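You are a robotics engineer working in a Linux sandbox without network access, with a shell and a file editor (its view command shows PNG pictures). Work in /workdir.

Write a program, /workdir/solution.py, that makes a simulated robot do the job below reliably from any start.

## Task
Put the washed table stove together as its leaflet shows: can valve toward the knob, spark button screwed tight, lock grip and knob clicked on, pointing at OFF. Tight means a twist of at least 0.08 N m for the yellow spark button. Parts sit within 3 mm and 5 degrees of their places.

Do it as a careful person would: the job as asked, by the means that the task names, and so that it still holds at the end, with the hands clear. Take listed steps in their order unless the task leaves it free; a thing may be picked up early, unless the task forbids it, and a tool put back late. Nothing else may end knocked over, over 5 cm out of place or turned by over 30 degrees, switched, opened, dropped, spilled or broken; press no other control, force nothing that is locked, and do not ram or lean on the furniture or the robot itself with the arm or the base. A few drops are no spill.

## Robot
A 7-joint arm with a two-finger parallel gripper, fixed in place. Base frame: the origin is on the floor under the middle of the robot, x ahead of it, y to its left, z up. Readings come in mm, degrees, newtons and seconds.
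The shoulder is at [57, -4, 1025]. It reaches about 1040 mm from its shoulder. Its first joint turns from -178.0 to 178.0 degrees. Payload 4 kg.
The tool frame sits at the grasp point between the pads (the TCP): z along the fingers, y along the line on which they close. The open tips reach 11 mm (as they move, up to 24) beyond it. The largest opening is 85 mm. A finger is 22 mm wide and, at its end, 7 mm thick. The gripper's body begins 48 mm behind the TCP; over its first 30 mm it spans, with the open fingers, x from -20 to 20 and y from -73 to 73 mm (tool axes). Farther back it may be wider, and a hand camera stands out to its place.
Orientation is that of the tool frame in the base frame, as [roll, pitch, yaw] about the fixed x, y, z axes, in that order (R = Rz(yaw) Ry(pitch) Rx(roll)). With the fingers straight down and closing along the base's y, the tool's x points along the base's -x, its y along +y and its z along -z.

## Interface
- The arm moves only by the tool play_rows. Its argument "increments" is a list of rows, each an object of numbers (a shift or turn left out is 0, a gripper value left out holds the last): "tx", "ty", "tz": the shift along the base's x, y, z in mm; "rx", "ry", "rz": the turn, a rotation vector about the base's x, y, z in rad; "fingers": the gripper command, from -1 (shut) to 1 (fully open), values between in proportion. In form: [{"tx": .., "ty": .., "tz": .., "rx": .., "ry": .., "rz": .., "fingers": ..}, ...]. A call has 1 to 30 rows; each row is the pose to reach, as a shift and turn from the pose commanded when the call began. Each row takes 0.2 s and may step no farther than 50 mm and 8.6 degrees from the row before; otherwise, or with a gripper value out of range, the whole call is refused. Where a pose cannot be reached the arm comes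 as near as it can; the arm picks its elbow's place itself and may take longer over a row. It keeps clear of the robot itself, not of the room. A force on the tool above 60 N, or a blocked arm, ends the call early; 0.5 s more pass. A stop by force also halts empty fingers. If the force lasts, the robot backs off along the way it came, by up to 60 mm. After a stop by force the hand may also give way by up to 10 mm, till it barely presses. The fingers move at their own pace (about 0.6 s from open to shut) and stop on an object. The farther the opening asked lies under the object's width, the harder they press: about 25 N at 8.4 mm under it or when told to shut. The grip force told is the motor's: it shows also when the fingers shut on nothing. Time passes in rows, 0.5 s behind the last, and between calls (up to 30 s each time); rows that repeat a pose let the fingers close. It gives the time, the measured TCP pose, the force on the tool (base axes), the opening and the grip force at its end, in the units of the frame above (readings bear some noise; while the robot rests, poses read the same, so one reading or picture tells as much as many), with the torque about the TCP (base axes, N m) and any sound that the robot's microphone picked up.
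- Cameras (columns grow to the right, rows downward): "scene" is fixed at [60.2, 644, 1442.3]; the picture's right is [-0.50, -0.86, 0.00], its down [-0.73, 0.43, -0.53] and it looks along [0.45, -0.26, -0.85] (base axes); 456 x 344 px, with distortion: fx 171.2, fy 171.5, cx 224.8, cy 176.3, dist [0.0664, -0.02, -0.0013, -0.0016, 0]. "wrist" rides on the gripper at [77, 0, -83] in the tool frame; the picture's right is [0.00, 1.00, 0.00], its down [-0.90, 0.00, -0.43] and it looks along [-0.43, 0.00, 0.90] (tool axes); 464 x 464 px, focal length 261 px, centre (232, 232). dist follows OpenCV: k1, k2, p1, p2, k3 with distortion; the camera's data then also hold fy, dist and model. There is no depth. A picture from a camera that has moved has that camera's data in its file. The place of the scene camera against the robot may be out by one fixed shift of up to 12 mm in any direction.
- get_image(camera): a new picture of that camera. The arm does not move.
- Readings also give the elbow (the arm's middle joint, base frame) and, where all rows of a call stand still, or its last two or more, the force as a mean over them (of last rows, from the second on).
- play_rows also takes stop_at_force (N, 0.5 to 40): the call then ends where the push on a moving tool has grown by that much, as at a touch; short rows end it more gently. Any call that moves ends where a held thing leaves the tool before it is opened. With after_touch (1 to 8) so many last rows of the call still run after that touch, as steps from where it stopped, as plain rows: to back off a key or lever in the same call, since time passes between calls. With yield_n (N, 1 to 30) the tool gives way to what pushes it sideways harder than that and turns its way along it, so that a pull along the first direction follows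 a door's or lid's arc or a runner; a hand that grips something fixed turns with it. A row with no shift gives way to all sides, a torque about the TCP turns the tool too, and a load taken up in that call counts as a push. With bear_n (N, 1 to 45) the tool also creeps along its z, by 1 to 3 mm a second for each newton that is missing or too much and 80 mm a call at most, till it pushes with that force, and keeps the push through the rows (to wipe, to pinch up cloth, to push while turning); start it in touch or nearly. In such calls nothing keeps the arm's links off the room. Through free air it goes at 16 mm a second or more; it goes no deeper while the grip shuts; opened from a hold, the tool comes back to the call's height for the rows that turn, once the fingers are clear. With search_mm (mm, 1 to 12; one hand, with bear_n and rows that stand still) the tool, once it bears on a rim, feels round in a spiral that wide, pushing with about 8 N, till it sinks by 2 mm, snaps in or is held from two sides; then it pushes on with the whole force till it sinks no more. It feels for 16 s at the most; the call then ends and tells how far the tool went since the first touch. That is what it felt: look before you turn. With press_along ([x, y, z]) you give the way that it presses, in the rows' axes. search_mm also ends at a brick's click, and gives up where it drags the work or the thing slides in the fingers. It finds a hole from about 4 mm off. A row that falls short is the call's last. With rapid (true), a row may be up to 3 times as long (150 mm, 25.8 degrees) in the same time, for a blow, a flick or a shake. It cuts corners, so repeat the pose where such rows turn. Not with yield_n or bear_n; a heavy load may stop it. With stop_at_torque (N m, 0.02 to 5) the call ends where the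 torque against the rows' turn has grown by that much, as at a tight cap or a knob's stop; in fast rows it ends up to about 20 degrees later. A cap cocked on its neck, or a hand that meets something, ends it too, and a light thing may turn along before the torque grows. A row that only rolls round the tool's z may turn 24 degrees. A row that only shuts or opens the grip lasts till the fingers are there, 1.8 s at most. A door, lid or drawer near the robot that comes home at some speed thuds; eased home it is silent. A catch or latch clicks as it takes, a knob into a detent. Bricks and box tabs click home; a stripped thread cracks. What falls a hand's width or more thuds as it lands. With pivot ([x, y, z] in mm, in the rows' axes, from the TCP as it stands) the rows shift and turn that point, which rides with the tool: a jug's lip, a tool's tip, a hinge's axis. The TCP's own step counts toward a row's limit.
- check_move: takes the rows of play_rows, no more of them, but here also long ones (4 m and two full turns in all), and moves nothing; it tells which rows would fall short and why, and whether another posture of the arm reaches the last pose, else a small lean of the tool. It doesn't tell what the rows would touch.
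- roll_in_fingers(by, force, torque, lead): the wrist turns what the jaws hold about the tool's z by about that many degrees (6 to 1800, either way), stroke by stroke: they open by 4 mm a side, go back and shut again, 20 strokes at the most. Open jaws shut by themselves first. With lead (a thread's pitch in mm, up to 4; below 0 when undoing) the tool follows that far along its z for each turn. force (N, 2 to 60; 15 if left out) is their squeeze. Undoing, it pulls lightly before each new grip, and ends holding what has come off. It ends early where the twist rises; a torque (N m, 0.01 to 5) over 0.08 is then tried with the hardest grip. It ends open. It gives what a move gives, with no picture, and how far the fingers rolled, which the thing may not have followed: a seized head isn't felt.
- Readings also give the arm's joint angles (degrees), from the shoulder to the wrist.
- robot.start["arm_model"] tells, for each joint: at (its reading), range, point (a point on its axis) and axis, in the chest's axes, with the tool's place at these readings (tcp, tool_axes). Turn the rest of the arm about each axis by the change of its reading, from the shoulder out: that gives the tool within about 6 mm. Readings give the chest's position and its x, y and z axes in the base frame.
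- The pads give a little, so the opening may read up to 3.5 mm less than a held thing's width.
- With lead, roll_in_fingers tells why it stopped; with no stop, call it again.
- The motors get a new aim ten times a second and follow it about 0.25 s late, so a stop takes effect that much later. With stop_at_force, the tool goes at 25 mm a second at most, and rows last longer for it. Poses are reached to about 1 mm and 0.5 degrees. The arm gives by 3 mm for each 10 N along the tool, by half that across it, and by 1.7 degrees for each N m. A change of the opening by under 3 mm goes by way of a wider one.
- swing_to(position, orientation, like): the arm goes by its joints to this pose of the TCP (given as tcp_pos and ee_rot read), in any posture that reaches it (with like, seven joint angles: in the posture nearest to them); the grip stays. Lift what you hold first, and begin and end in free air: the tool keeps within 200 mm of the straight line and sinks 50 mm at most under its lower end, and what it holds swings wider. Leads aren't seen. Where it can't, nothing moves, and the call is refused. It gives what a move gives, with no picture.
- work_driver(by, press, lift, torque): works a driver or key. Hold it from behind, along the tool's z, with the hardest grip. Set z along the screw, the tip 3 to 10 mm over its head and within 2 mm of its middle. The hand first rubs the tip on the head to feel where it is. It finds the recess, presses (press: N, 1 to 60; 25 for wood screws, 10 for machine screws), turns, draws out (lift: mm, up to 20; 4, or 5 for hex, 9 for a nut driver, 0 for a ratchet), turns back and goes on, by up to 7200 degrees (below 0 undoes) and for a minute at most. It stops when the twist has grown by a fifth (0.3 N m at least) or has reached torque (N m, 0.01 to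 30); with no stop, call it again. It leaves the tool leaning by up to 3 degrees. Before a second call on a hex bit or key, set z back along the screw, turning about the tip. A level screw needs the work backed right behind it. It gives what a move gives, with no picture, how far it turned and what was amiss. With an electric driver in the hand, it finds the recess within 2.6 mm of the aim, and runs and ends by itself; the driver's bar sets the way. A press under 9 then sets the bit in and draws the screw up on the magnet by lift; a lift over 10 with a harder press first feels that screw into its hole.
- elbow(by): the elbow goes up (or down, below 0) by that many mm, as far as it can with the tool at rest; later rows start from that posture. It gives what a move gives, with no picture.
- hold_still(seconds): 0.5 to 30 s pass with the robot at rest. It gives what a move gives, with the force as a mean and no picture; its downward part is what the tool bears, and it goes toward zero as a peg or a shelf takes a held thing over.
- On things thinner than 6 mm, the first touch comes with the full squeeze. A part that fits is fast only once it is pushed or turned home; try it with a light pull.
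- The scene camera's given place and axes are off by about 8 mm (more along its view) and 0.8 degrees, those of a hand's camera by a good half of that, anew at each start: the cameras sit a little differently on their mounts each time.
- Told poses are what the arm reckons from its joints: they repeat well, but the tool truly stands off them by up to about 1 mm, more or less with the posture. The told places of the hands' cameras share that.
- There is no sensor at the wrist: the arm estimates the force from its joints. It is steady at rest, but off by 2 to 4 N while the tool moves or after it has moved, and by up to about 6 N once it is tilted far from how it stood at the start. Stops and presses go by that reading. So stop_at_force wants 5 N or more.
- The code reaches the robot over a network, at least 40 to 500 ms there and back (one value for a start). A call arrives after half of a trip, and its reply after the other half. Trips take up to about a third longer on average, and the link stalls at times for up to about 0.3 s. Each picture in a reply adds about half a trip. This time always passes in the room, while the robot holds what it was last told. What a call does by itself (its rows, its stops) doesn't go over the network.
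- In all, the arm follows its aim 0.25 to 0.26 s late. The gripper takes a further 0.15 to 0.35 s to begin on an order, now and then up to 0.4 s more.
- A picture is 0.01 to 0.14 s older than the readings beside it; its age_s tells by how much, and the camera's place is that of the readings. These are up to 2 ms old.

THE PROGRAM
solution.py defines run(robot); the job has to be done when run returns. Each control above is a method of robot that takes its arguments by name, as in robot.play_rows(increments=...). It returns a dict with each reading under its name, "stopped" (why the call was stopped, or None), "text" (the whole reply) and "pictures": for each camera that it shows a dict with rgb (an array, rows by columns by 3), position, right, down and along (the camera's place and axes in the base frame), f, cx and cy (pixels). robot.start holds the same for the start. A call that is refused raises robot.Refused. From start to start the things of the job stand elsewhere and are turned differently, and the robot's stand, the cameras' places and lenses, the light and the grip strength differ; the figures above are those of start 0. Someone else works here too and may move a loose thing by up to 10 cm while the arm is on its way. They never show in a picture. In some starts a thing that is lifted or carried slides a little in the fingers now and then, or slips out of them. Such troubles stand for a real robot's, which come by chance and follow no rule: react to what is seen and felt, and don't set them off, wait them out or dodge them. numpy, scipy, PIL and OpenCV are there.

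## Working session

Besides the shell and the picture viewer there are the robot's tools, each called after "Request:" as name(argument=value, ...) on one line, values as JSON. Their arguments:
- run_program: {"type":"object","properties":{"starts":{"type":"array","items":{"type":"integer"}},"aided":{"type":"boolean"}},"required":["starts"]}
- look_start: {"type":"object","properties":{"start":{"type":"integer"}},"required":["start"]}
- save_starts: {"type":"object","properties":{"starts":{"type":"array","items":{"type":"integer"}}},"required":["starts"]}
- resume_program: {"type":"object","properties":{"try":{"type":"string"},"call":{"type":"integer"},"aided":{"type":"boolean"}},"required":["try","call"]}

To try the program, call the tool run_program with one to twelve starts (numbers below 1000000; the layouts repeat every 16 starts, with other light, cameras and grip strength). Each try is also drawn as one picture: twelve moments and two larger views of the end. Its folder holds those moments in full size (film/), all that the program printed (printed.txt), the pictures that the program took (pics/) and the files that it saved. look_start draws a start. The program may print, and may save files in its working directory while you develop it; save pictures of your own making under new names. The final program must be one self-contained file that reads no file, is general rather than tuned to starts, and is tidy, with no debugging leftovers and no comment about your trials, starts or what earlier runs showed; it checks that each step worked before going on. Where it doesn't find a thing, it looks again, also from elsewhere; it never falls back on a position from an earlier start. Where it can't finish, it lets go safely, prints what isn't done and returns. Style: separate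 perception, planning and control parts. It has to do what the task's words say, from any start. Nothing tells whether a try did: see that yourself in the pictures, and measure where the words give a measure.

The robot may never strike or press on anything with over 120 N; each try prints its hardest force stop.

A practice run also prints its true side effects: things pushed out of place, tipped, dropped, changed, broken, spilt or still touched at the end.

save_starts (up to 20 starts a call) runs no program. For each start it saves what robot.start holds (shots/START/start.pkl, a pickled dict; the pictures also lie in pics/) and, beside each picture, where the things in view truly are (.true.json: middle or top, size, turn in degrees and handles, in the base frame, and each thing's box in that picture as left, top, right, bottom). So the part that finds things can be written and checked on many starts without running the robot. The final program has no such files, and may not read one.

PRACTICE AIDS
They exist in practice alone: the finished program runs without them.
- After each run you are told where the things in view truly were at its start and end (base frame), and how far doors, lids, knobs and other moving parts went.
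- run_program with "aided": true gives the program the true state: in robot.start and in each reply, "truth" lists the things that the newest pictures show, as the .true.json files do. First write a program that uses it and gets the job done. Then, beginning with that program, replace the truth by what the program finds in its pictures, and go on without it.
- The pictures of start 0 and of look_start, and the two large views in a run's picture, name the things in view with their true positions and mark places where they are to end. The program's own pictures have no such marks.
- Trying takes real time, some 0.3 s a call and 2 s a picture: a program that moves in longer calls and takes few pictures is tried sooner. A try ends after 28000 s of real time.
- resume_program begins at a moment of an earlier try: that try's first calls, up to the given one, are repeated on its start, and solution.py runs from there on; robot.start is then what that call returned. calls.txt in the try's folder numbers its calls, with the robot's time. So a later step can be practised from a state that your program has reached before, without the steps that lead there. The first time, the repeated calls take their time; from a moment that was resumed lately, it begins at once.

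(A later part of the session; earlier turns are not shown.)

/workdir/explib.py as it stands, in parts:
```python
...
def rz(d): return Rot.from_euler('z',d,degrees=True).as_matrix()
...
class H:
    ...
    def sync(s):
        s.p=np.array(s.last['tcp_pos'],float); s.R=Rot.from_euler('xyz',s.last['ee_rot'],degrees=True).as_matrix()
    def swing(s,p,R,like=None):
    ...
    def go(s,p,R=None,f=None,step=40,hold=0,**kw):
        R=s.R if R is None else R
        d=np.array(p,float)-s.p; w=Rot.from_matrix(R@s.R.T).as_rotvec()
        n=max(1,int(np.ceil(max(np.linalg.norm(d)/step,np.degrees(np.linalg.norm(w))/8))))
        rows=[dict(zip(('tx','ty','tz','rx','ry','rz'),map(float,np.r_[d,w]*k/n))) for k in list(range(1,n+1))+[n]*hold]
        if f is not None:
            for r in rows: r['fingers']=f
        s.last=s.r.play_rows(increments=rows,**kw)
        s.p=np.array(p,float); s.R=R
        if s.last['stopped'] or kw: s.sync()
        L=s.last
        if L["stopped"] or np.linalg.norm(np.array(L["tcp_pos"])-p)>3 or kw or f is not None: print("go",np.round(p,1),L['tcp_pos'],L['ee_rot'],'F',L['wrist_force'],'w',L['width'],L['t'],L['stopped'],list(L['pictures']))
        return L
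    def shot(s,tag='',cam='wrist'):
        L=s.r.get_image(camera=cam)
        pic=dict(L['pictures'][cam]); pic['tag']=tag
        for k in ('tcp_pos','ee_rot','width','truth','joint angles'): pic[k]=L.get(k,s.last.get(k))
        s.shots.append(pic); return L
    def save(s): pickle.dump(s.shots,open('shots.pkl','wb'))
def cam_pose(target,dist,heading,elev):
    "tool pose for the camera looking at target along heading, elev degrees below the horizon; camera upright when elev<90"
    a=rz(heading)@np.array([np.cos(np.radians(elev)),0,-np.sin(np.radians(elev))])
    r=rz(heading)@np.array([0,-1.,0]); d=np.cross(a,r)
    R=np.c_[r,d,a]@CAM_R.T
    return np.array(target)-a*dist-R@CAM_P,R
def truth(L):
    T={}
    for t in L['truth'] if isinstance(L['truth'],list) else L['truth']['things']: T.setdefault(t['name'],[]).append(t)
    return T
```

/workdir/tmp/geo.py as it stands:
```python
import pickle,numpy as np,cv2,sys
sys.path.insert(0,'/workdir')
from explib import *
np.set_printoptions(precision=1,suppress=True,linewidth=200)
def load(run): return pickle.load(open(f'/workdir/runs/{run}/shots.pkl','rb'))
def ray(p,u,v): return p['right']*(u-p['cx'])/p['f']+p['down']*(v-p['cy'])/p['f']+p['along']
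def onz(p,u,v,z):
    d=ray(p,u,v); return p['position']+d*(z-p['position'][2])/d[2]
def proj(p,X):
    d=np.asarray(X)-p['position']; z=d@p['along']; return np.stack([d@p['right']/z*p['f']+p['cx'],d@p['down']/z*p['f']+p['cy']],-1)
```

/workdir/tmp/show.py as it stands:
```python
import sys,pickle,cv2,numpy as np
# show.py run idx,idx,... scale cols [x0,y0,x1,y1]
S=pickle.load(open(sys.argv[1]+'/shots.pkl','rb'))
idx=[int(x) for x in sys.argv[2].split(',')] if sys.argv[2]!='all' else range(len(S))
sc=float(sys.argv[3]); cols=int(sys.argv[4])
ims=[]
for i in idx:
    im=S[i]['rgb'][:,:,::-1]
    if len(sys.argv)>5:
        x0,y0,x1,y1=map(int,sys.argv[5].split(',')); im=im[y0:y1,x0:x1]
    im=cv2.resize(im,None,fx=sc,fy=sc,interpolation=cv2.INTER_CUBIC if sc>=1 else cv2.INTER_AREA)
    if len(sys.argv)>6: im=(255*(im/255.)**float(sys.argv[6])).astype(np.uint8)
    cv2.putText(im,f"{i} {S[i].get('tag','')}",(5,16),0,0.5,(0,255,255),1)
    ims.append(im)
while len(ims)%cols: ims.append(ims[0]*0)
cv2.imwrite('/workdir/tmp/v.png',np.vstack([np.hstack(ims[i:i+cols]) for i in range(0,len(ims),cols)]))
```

View /workdir/tmp/v.png

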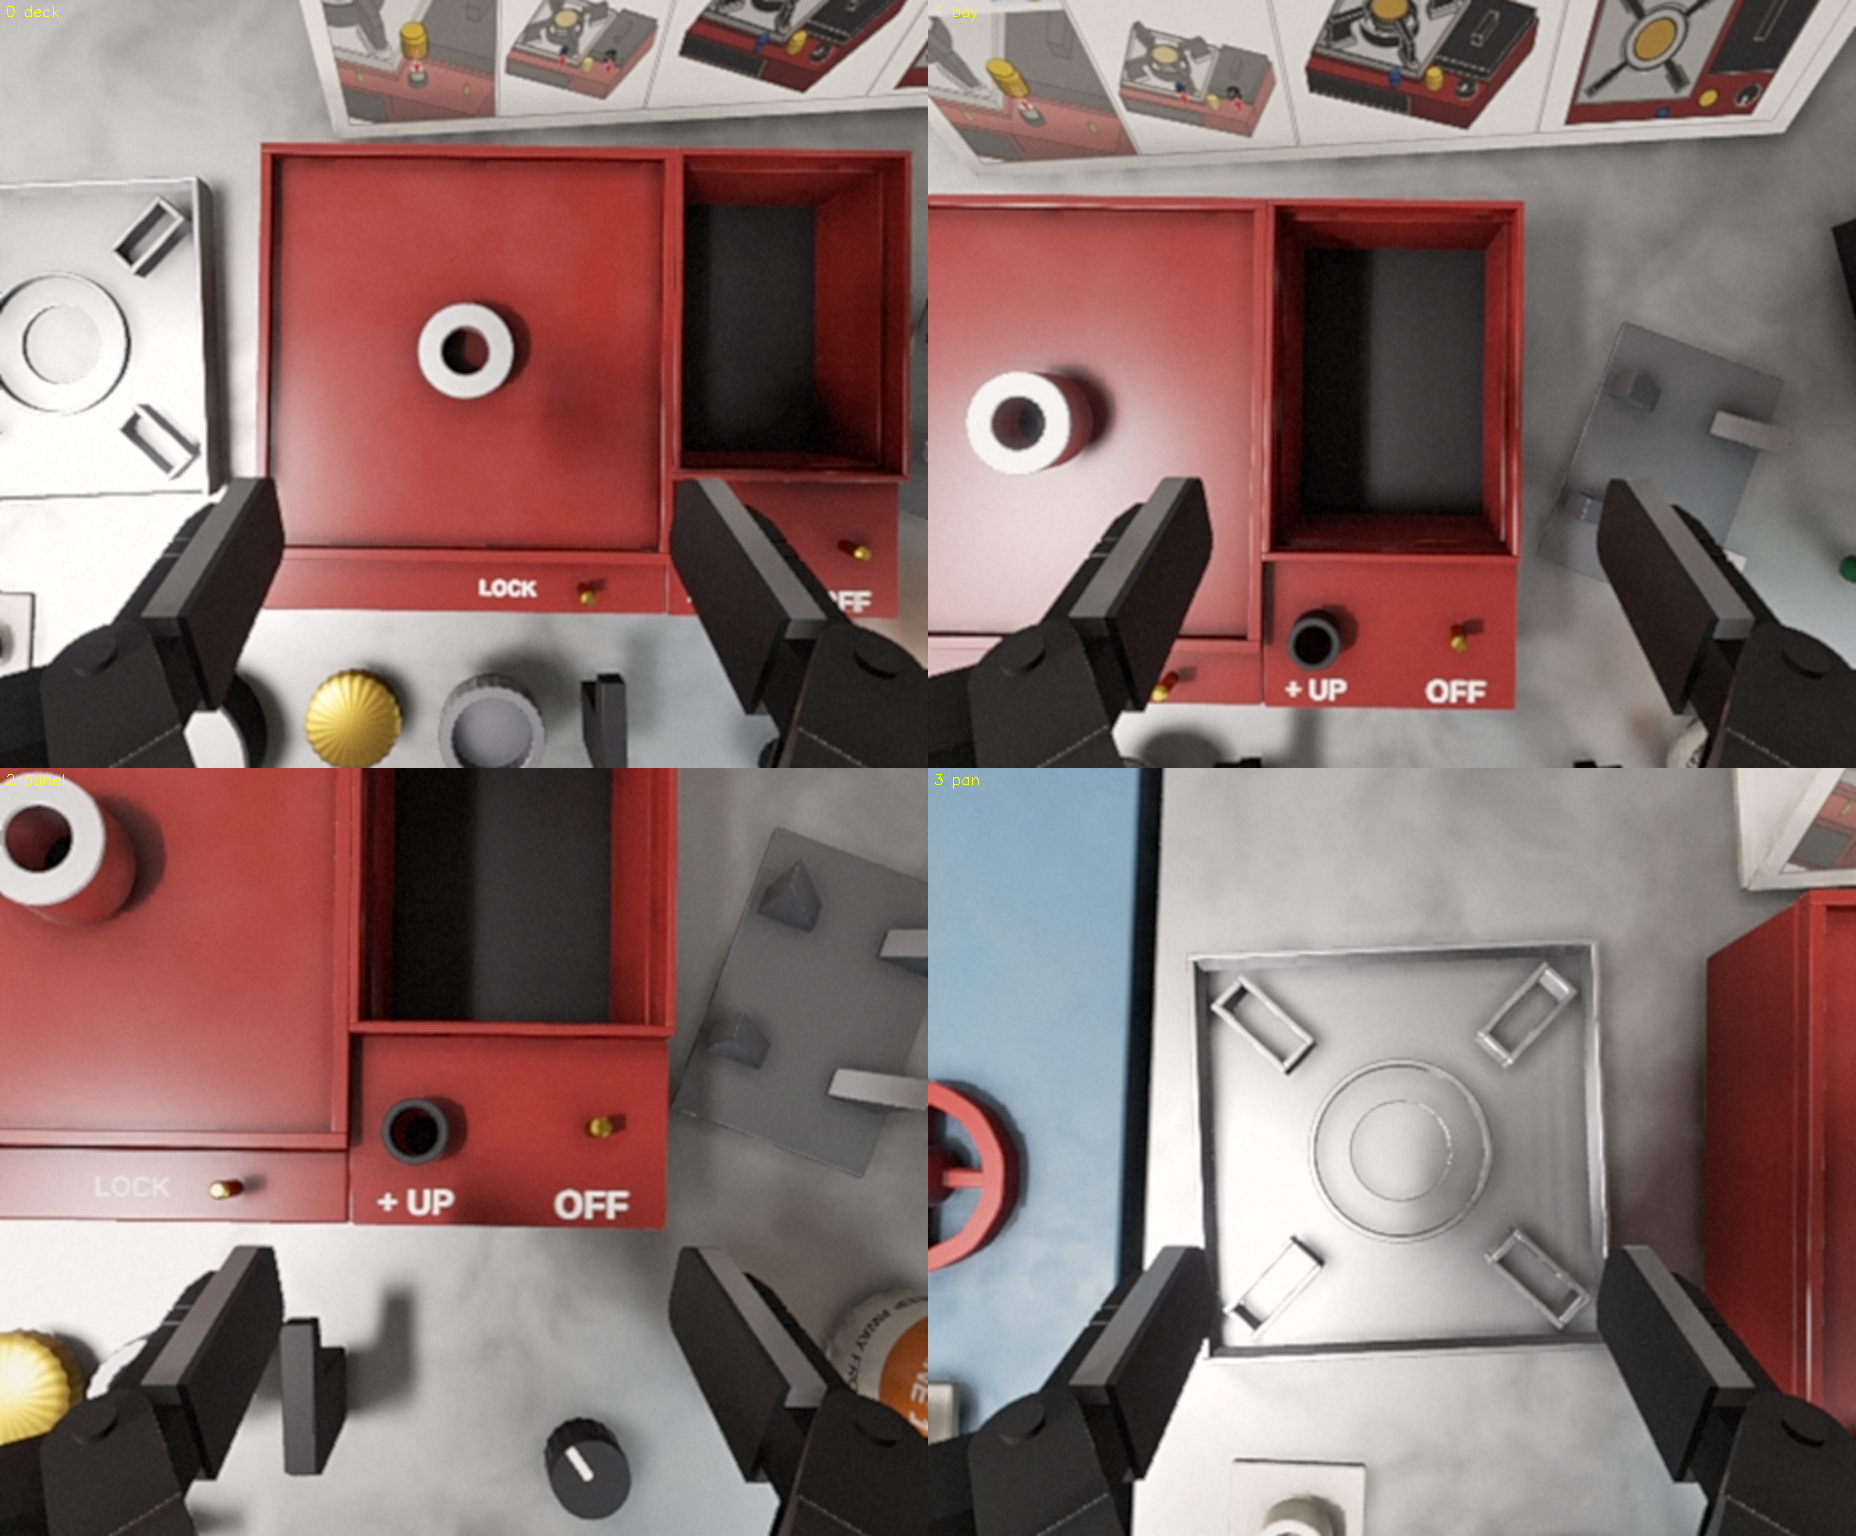

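```bash
cd /workdir; python3 tmp/show.py runs/004_start8 4,5,6,7,8,9,10,11,12,13,14,15 2.2 4 132,132,332,332 0.7
```

```text
(no output)
```

View /workdir/tmp/v.png

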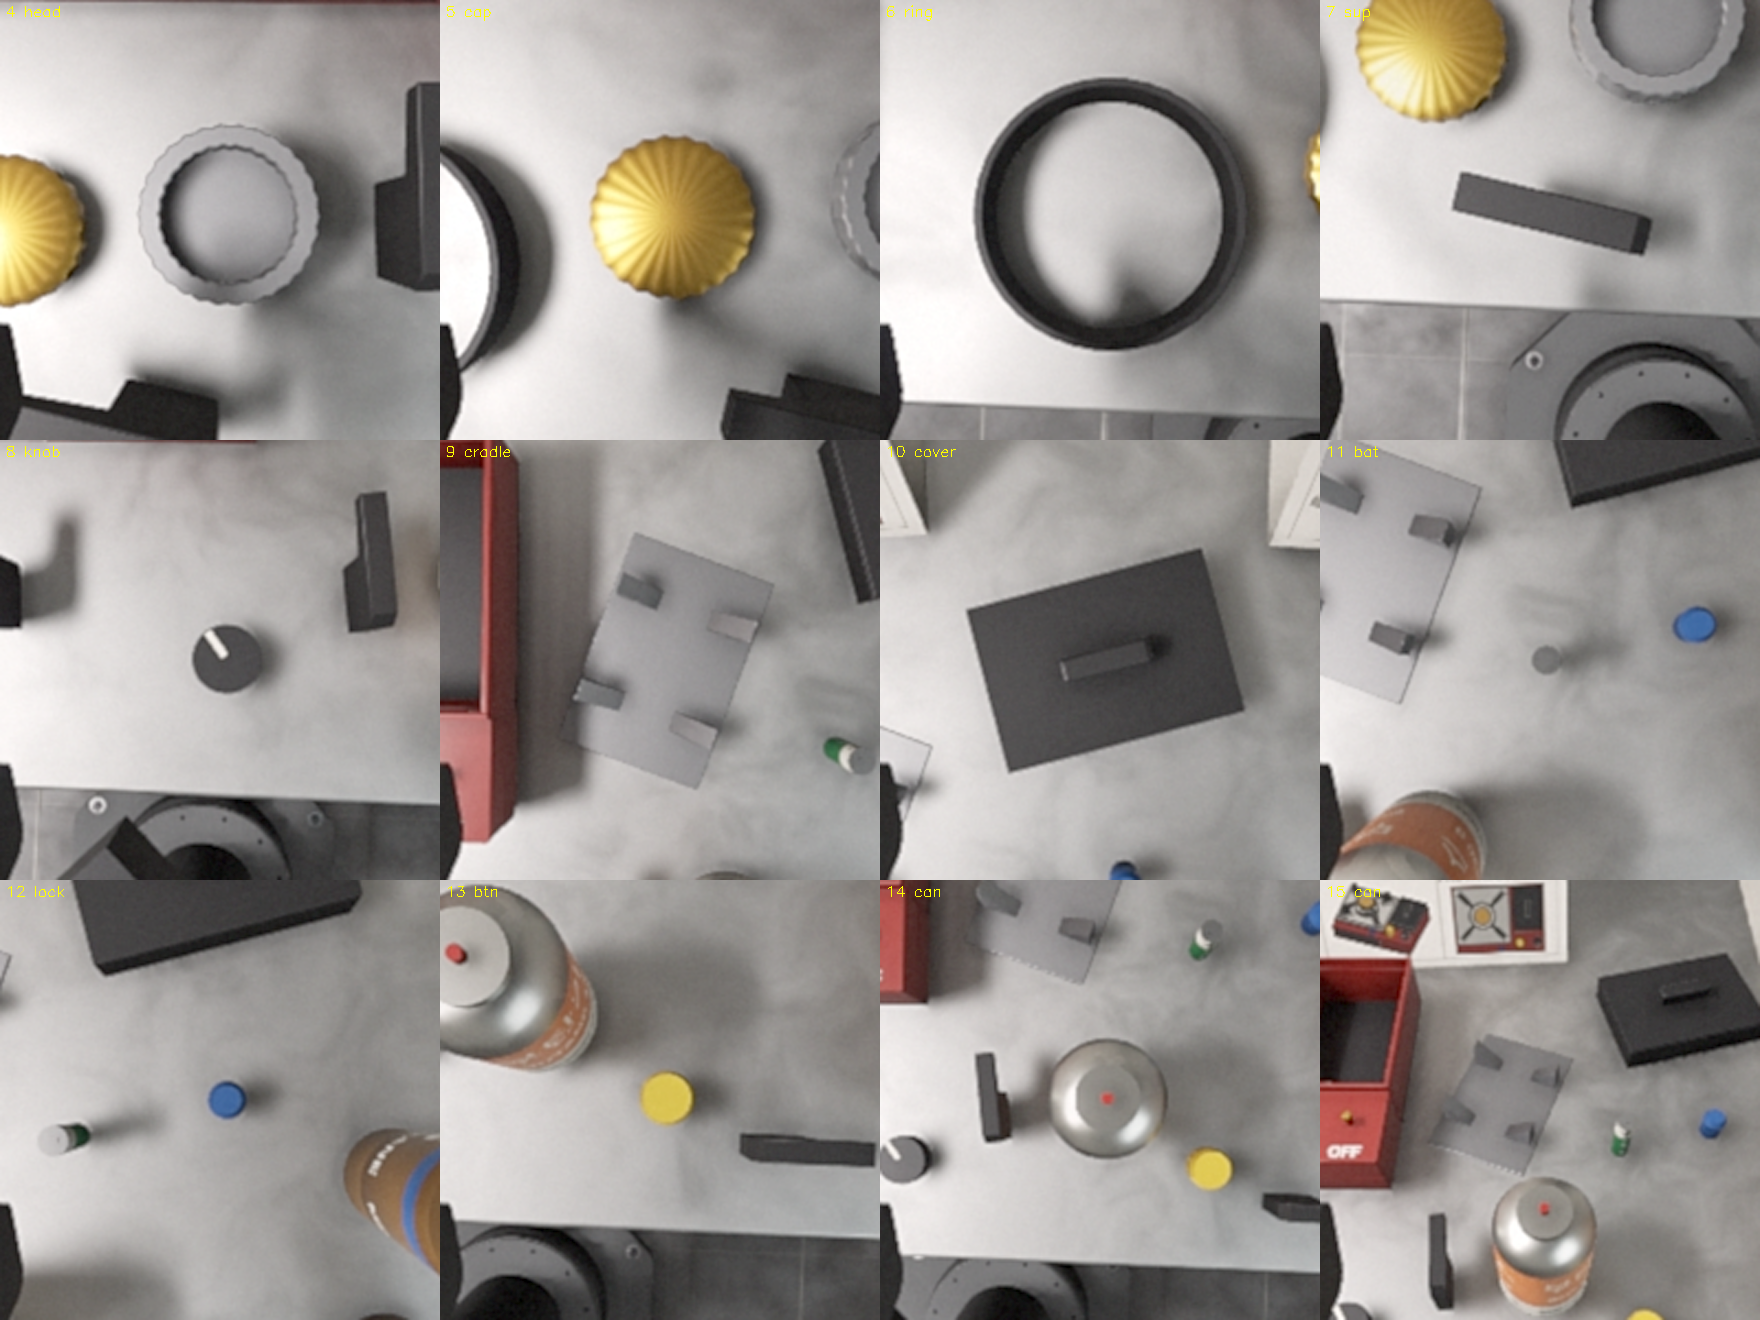

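```bash
cd /workdir; cat > kin.py <<'E'
class Arm:
    def __init__(s,start):
        m=start['arm_model']; A=np.array(start['chest axes'],float).T; o=np.array(start['chest position'],float)
        s.q0=np.radians(m['at']); s.lim=np.radians(m['range'])
        s.pt=np.array(m['point'])@A.T+o; s.ax=np.array(m['axis'])@A.T; s.ax/=np.linalg.norm(s.ax,axis=1)[:,None]
        s.p0=A@m['tcp']+o; s.R0=A@np.array(m['tool_axes']).T
        s.K=[np.cross(np.eye(3),a) for a in s.ax]
    def fk(s,q):
        R=np.eye(3); t=np.zeros(3); P=[];Ax=[]
        for d,K,p,a in zip(q-s.q0,s.K,s.pt,s.ax):
            P.append(R@p+t); Ax.append(R@a)
            E=np.eye(3)+np.sin(d)*K+(1-np.cos(d))*K@K
            t=t+R@(p-E@p); R=R@E
        return R@s.p0+t,R@s.R0,np.array(P),np.array(Ax)
    def ik(s,p,R,q3=0.):
        w=p-R[:,2]*310-s.pt[1]; az=np.degrees(np.arctan2(w[1],w[0]))
        best=None
        for q7 in (0,120,-120):
            q=np.radians([az,25,q3,90,0,60,q7]); free=[0,1,3,4,5,6]
            for it in range(40):
                pp,RR,P,Ax=s.fk(q)
                e=np.r_[p-pp,300*Rot.from_matrix(R@RR.T).as_rotvec()]
                if np.linalg.norm(e)<.3: break
                J=np.vstack([np.cross(Ax,pp-P).T,300*Ax.T])[:,free]
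                d=J.T@np.linalg.solve(J@J.T+100*np.eye(6),e); q[free]+=d/max(1,abs(d).max()/.5)
            q=(q+np.pi)%(2*np.pi)-np.pi
            if abs(q[4])>np.pi/2 and abs(q[5])<1.2 or False: q[4]-=np.pi*np.sign(q[4]); q[5]*=-1; q[6]-=np.pi*np.sign(q[6])
            if np.linalg.norm(e)<.3 and (q>s.lim[:,0]+.05).all() and (q<s.lim[:,1]-.05).all(): return np.degrees(q)
        return None
E
cd tmp; python3 -c "
from geo import *
exec(open('../kin.py').read())
st=pickle.load(open('../shots/8/start.pkl','rb')); A=Arm(st)
S=load('004_start8')
for s in S[:20:2]:
    p,R,P,Ax=A.fk(np.radians(s['joint angles'])); Rm=Rot.from_euler('xyz',s['ee_rot'],degrees=True).as_matrix()
    print(p-s['tcp_pos'],np.degrees(Rot.from_matrix(R@Rm.T).as_rotvec()),s['joint angles'],A.ik(np.array(s['tcp_pos']),Rm))
p,R,P,Ax=A.fk(np.zeros(7)); print(p,R,P,Ax,sep='\n')
print(st['arm_model']['range'])
"; cd ..; python3 -c "
import cv2
a=cv2.imread('runs/004_start8/film/01_%s'%[f for f in __import__('os').listdir('runs/004_start8/film') if f.startswith('01')][0][3:]);print(a.shape)"
```

```text
[ 0.2 -0.2  0.2] [-0. -0.  0.] [77.2, 24.0, 4.1, 105.2, 20.1, 29.2, -42.3] [ 74.2  24.1   0.  105.1  23.6  29.7 -45.5]
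[-0.3 -0.1 -0.4] [-0.1  0.   0.1] [66.7, 19.7, 10.0, 131.4, 19.5, 4.2, -29.9] [ 58.6  19.7   0.  131.   50.9   6.5 -61. ]
[-0.1 -0.4  0.2] [ 0.1 -0.   0. ] [71.2, 24.2, -23.8, 138.1, 90.3, 27.2, -130.0] [  89.9   22.     0.   138.7   89.8   17.1 -129.6]
[-0.5  0.4  0.7] [0.1 0.1 0.1] [88.6, 34.9, -31.5, 115.3, 66.9, 45.3, -120.8] [ 110.9   30.6    0.   116.2   49.3   30.9 -106.3]
[0.5 0.1 0.4] [ 0.  -0.1 -0.1] [28.2, -7.0, -19.6, 145.1, -6.5, 15.9, 4.6] None
[-0.   0.4 -0.1] [-0.1 -0.   0.1] [14.1, 33.3, -4.9, 76.8, -12.9, 48.1, 36.3] [ 16.9  33.1   0.   77.  -16.9  48.6  39. ]
[-0.3 -0.2  0.1] [ 0. -0. -0.] [0.4, 23.8, -8.5, 101.6, -21.4, 36.6, 54.7] [  6.6  23.4   0.  101.8 -27.1  38.   59.6]
[-0.  -0.4 -0.2] [-0.1  0.  -0. ] [0.3, -7.6, -11.7, 119.6, -21.4, 48.3, 46.5] [ 13.9  -7.8   0.  119.9 -18.8  47.4  43.5]
[0.2 0.2 0.1] [-0.  -0.  -0.1] [-2.6, -19.9, 27.6, 145.1, -62.2, 56.0, 115.7] None
[ 0.1 -0.1  0.2] [-0.  -0.  -0.1] [-3.9, -11.6, -11.2, 118.7, -48.8, 42.5, 67.3] [ 10.4 -11.6   0.  119.  -44.7  39.8  63.4]
[  60.     1.4 2069.5]
[[-1. -0.  0.]
 [ 0. -1.  0.]
 [ 0.  0.  1.]]
[[  60.     0.   896.5]
 [  60.    -5.4 1024.9]
 [  60.   -11.7 1235.3]
 [  60.    -5.3 1445.6]
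 [  60.     1.  1654.1]
 [  60.     1.2 1760. ]
 [  60.     1.3 1927.5]]
[[ 0.  0.  1.]
 [-0.  1.  0.]
 [-0.  0. -1.]
 [ 0.  1.  0.]
 [ 0. -0. -1.]
 [-0.  1.  0.]
 [-0. -0. -1.]]
[[-175.0, 175.0], [-126.0, 126.0], [-175.0, 175.0], [2.0, 145.0], [-175.0, 175.0], [-117.0, 117.0], [-175.0, 175.0]]
(400, 640, 3)
```

View /workdir/runs/003_start8/film.png

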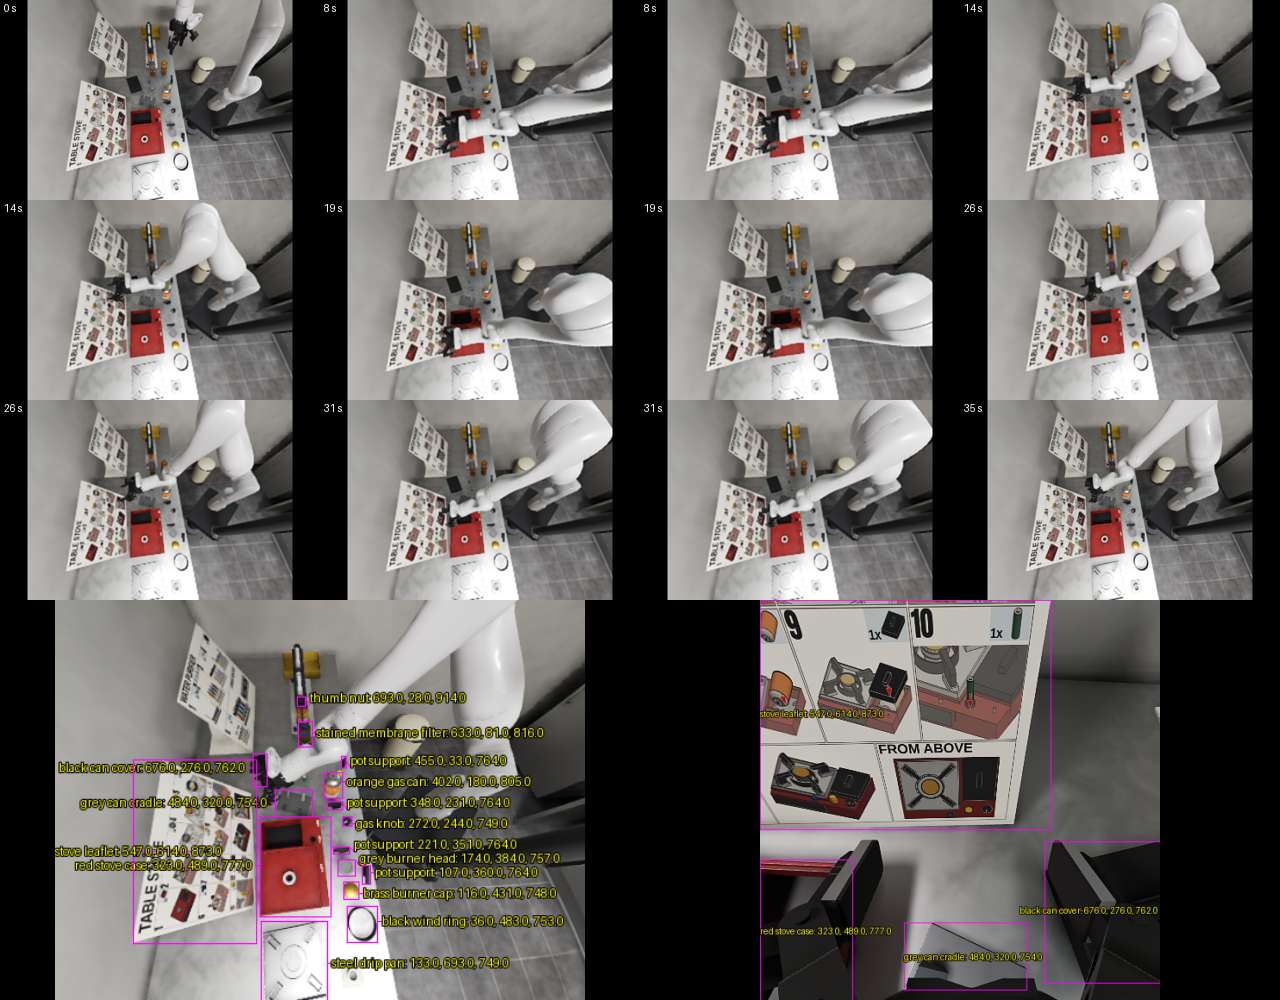

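```bash
cd /workdir; python3 - <<'E'
s=open('explib.py').read()
s=s.replace("if s.last['stopped'] or kw: s.sync()","if s.last['stopped'] or kw or np.linalg.norm(np.array(s.last['tcp_pos'])-p)>4: s.sync()")
open('explib.py','w').write(s)
E
cat > ex1.py <<'E'
def run(robot):
    h=H(robot); A=Arm(robot.start)
    T=truth(robot.start); c=T['red stove case'][0]; yaw=c['yaw']; C=np.array(c['centre']); C[2]=740
    W=lambda x,y,z: C+rz(yaw)@np.array([x,y,z])
    can=np.array(T['orange gas can'][0]['centre'])
    def free(p,R):
        for t in ([0,0,10],[77,0,-83],[100,0,-83],[0,60,-40],[0,-60,-40],[0,0,-150],[100,0,-120]):
            X=p+R@t; l=rz(-yaw)@(X-C)
            if l[2]<62: return False
            if abs(l[0])<190 and abs(l[1])<150 and l[2]<100: return False
            if np.linalg.norm((X-can)[:2])<90 and l[2]<170: return False
            if l[0]>400 and l[1]<0 and l[2]<260: return False
            if -250<l[0]<350 and l[1]>100+l[2]*.45: return False
        return True
    def view(tag,tg,d,hds,el,n=1):
        for hd in hds:
            p,R=cam_pose(tg,d,yaw+hd+180,180-el)
            up=np.r_[p[:2],1010]
            q=A.ik(up,R); q2=A.ik(p,R)
            if q is None or q2 is None or not free(p,R) or abs(q-q2).max()>60: continue
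            if h.p[2]<1000: h.go(np.r_[h.p[:2],1010])
            if not h.swing(up,R,q): continue
            h.go(p,R,hold=2); h.shot(f'{tag} {hd} {el}'); n-=1
            if n==0: return
    P=lambda n,i=0: np.array(T[n][i]['centre'])
    ty=lambda n,i=0: T[n][i]['yaw']-yaw
    ALL=[-90,-60,-120,0,180,-30,-150,30,150,60,120,90]
    view('head',P('grey burner head'),190,[ty('grey burner head')+a for a in (0,90,180,270)],30,3)
    view('holder',W(-305,-190,10),190,[180,150,-150,0,30,-30],30,1)
    view('holder',W(-305,-190,10),170,[90,60,120,0],75,1)
    view('cap',P('brass burner cap'),220,ALL,20)
    view('ring',P('black wind ring'),200,ALL,25)
    view('sup',P('pot support',2),190,[ty('pot support',2)+a for a in (-90,90,0,180)],22,2)
    view('knob',P('gas knob'),200,ALL,25)
    view('bat',P('green battery'),180,ALL,25)
    view('can',P('orange gas can'),230,ALL,15)
    view('btn',P('yellow spark button'),200,[180,150,-150,-120,120,90],30)
    view('lock',P('blue lock grip'),190,[-90,-60,-30,0,30,60],25)
    view('cradle',P('grey can cradle'),200,[90,60,120,180,150],35,2)
    view('cover',P('black can cover'),240,[30,0,60,90,120],30,2)
    view('panel',W(70,-85,62),170,[90,60,120,0,180,30,150],25,3)
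    view('deck',W(-45,15,62),220,[90,60,120,0,180,30,150],30,2)
    view('bay',W(97,35,50),220,[0,180,30,150,90],50,2)
    view('pan',P('steel drip pan'),220,[90,60,120,150],30,2)
    h.go(np.r_[h.p[:2],1010])
    h.save()
E
cat explib.py kin.py ex1.py > solution.py
```

```text
(no output)
```

Request:
run_program(starts=[0], aided=true)

```text
start 0: the program ran to its end; ended at 216 s after 80 calls; force stops 0; side effects: none; picture: runs/005_start0/film.png
truly, at the start (base frame, mm): red stove case middle [446.0, 595.0, 777.0], turned -48.0 degrees; steel drip pan middle [260.0, 789.0, 749.0], turned -39.0 degrees; grey burner head middle [73.0, 751.0, 757.0], turned 56.0 degrees; brass burner cap middle [216.0, 549.0, 748.0], turned -147.0 degrees; black wind ring middle [161.0, 624.0, 753.0], turned -45.0 degrees; pot support middle [115.0, 555.0, 764.0], turned 137.0 degrees; pot support middle [412.0, 385.0, 764.0], turned 33.0 degrees; pot support middle [262.0, 479.0, 764.0], turned -30.0 degrees; pot support middle [398.0, 287.0, 764.0], turned -142.0 degrees; grey can cradle middle [625.0, 462.0, 754.0], turned -49.0 degrees; orange gas can middle [475.0, 329.0, 805.0], turned -149.0 degrees; black can cover middle [774.0, 379.0, 762.0], turned 92.0 degrees; green battery middle [301.0, 382.0, 765.0], turned 35.0 degrees; gas knob middle [438.0, 211.0, 749.0], turned 173.0 degrees; blue lock grip middle [611.0, 258.0, 752.0], turned -21.0 degrees; yellow spark button middle [536.0, 402.0, 753.0], turned -59.0 degrees
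truly, at the end (base frame, mm): red stove case middle [475.0, 597.0, 777.0], turned -48.0 degrees; steel drip pan middle [260.0, 789.0, 749.0], turned -39.0 degrees; grey burner head middle [73.0, 751.0, 757.0], turned 56.0 degrees; brass burner cap middle [216.0, 549.0, 748.0], turned -147.0 degrees; black wind ring middle [161.0, 624.0, 753.0], turned -45.0 degrees; pot support middle [115.0, 555.0, 764.0], turned 137.0 degrees; pot support middle [262.0, 479.0, 764.0], turned -30.0 degrees; grey can cradle middle [625.0, 462.0, 754.0], turned -49.0 degrees; black can cover middle [774.0, 379.0, 762.0], turned 92.0 degrees; green battery middle [301.0, 382.0, 765.0], turned 35.0 degrees; drying stand middle [112.0, 706.0, 750.0], turned -49.0 degrees; bronze spindle middle [-8.0, 857.0, 785.0], turned -45.0 degrees; red handwheel middle [76.0, 935.0, 749.0], turned -45.0 degrees; spindle stand middle [-8.0, 857.0, 754.0], turned -45.0 degrees; stove leaflet middle [648.0, 726.0, 873.0], turned -48.0 degrees
swing [  43.  706. 1010.] [42.8, 706.2, 1009.5] [99.8, 39.9, -3.2, 65.4, 32.5, 53.8, 119.7] 6.8 None
swing [ 137.  654. 1010.] [137.0, 655.0, 1010.3] [70.2, 37.9, 1.2, 68.9, -35.7, 61.0, -102.8] 23.1 None
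swing [ 112.  682. 1010.] [111.6, 682.8, 1009.7] [81.9, 52.9, 0.1, 30.7, -8.2, 89.8, 49.7] 35.9 None
swing [ 279.  479. 1010.] [278.5, 479.5, 1010.0] [40.4, 30.0, -1.1, 90.1, -47.9, 69.0, -67.7] 47.1 None
swing [ 207.  573. 1010.] [207.2, 572.9, 1009.5] [56.0, 32.4, -1.2, 82.4, -43.4, 61.8, -84.8] 53.2 None
swing [ 207.  511. 1010.] [207.1, 510.6, 1010.1] [92.1, 47.4, -2.2, 55.7, 36.6, 101.5, 55.6] 65.5 None
swing [ 372.  232. 1010.] [372.9, 232.6, 1010.0] [66.6, 9.6, 0.0, 117.6, 47.5, 59.2, 67.4] 74.8 None
swing [ 267.  420. 1010.] [266.5, 419.8, 1010.4] [81.6, 40.2, -1.6, 67.8, 30.2, 99.0, 46.4] 82.0 None
swing [ 402.  410. 1010.] [401.1, 410.4, 1009.9] [72.3, 48.2, -0.3, 59.2, 41.8, 100.1, 56.5] 88.5 None
swing [ 570.  450. 1010.] [570.4, 450.1, 1010.5] [48.0, 36.5, -2.2, 68.8, 24.0, 52.9, 131.3] 97.9 None
swing [ 608.  409. 1010.] [608.0, 408.8, 1010.3] [28.3, 38.4, 1.2, 65.4, -25.2, 57.1, -125.3] 115.8 None
swing [ 681.  409. 1010.] [681.4, 408.7, 1009.3] [44.6, 53.0, -2.3, 39.5, 33.8, 73.8, 110.6] 133.4 None
swing [ 389.  477. 1010.] [388.5, 477.8, 1010.3] [71.4, 25.9, -1.7, 93.6, 47.9, 49.7, 90.5] 141.2 None
swing [ 390.  499. 1010.] [389.7, 499.9, 1010.1] [76.2, 41.3, 1.3, 65.5, 39.1, 79.0, 76.8] 147.4 None
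swing [ 368.  585. 1010.] [367.5, 585.1, 1009.4] [66.9, 30.3, -3.5, 82.9, 27.5, 38.7, 135.4] 155.7 None
swing [ 349.  622. 1010.] [348.7, 621.7, 1009.7] [78.1, 43.4, -1.0, 58.6, 35.3, 67.1, 102.4] 162.7 None
swing [ 547.  501. 1010.] [546.4, 501.5, 1009.9] [40.3, 55.9, 1.0, 25.2, -13.6, 92.0, -119.1] 178.6 None
swing [ 503.  515. 1010.] [502.8, 516.0, 1009.7] [48.5, 43.6, -4.2, 50.3, 5.4, 71.9, 169.6] 197.4 None
swing [ 200.  735. 1010.] [200.6, 735.2, 1009.2] [88.9, 47.0, -0.2, 51.6, 29.1, 59.8, 123.0] 203.8 None
swing [ 235.  713. 1010.] [235.3, 713.3, 1010.6] [75.6, 38.2, -3.5, 68.4, 8.6, 39.5, 169.3] 211.4 None
```

```bash
cd /workdir
cd tmp; python3 -c "
from geo import *
S=load('005_start0')
for i,s in enumerate(S): print(i,s['tag'],[t['centre'] for t in s['truth'] if 'case' in t['name']])
"; cd ..; python3 tmp/show.py runs/005_start0 0,1,2,3,4,5,6,7,8,9,10,11 2.2 4 132,132,332,332 0.7
```

```text
0 head 104.0 30 [[446.0, 595.0, 777.0]]
1 holder 180 30 [[446.0, 595.0, 777.0]]
2 holder 0 75 [[446.0, 595.0, 777.0]]
3 cap 180 20 [[446.0, 595.0, 777.0]]
4 ring 180 25 [[446.0, 595.0, 777.0]]
5 sup 18.0 22 [[446.0, 595.0, 777.0]]
6 knob 30 25 [[446.0, 595.0, 777.0]]
7 bat 0 25 [[446.0, 595.0, 777.0]]
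8 can 0 15 [[446.0, 595.0, 777.0]]
9 cradle 60 35 [[446.0, 595.0, 777.0]]
10 cradle 120 35 [[446.0, 595.0, 777.0]]
11 cover 30 30 [[446.0, 595.0, 777.0]]
12 panel 60 25 [[446.0, 595.0, 777.0]]
13 panel 30 25 [[475.0, 597.0, 777.0]]
14 deck 90 30 [[475.0, 597.0, 777.0]]
15 deck 60 30 [[475.0, 597.0, 777.0]]
16 bay 150 50 [[475.0, 597.0, 777.0]]
17 bay 90 50 [[475.0, 597.0, 777.0]]
18 pan 90 30 [[475.0, 597.0, 777.0]]
19 pan 120 30 [[475.0, 597.0, 777.0]]
```

View /workdir/tmp/v.png

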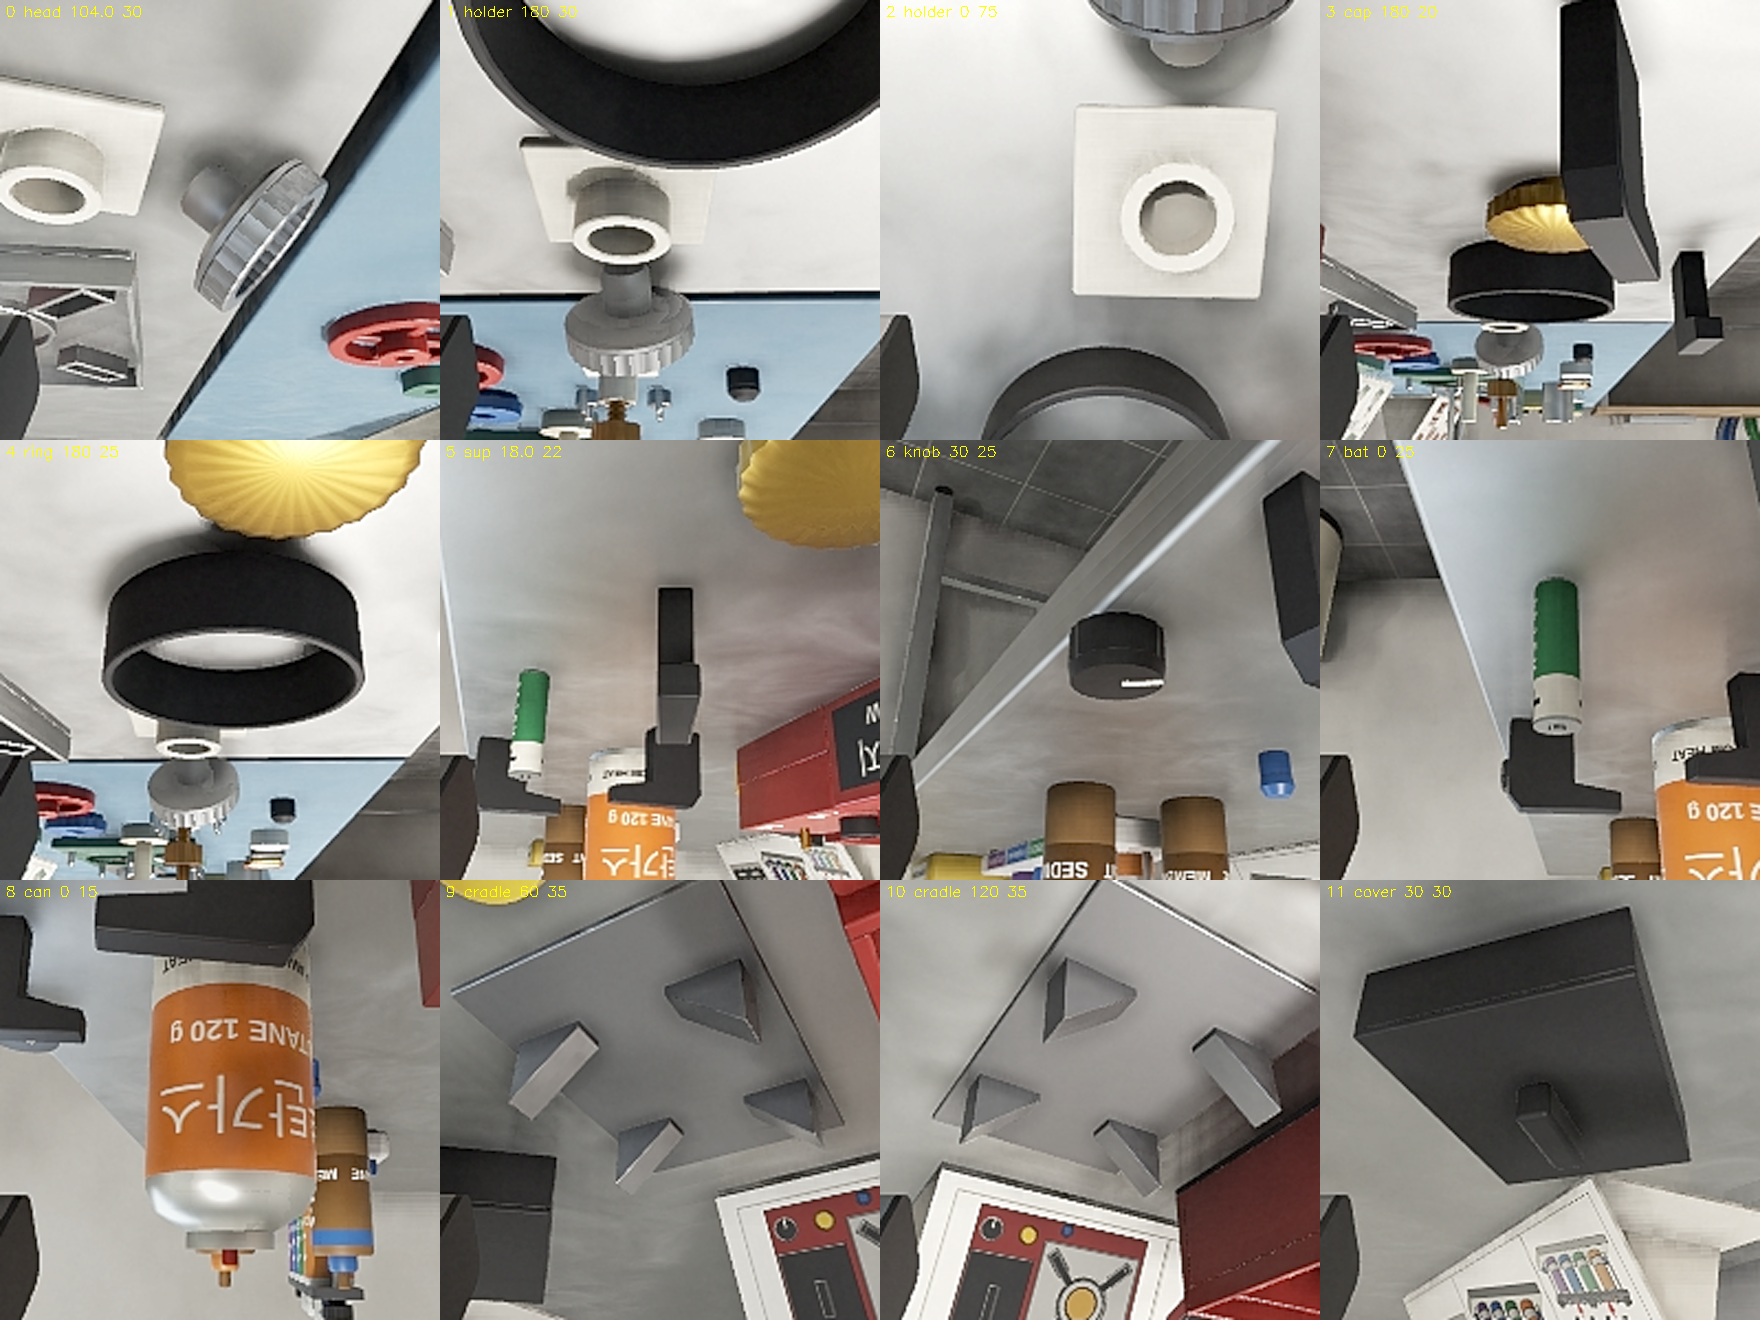

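```bash
cd /workdir/tmp; python3 -c "
from geo import *
S=load('005_start0')
ims=[cv2.resize((255*(S[i]['rgb'][50:350,32:432,::-1][::-1,::-1]/255.)**.75).astype(np.uint8),None,fx=2.1,fy=2.1,interpolation=cv2.INTER_CUBIC) for i in (12,14,16,18)]
cv2.imwrite('v.png',np.vstack([np.hstack(ims[0:2]),np.hstack(ims[2:4])]))
"
```

```text
(no output)
```

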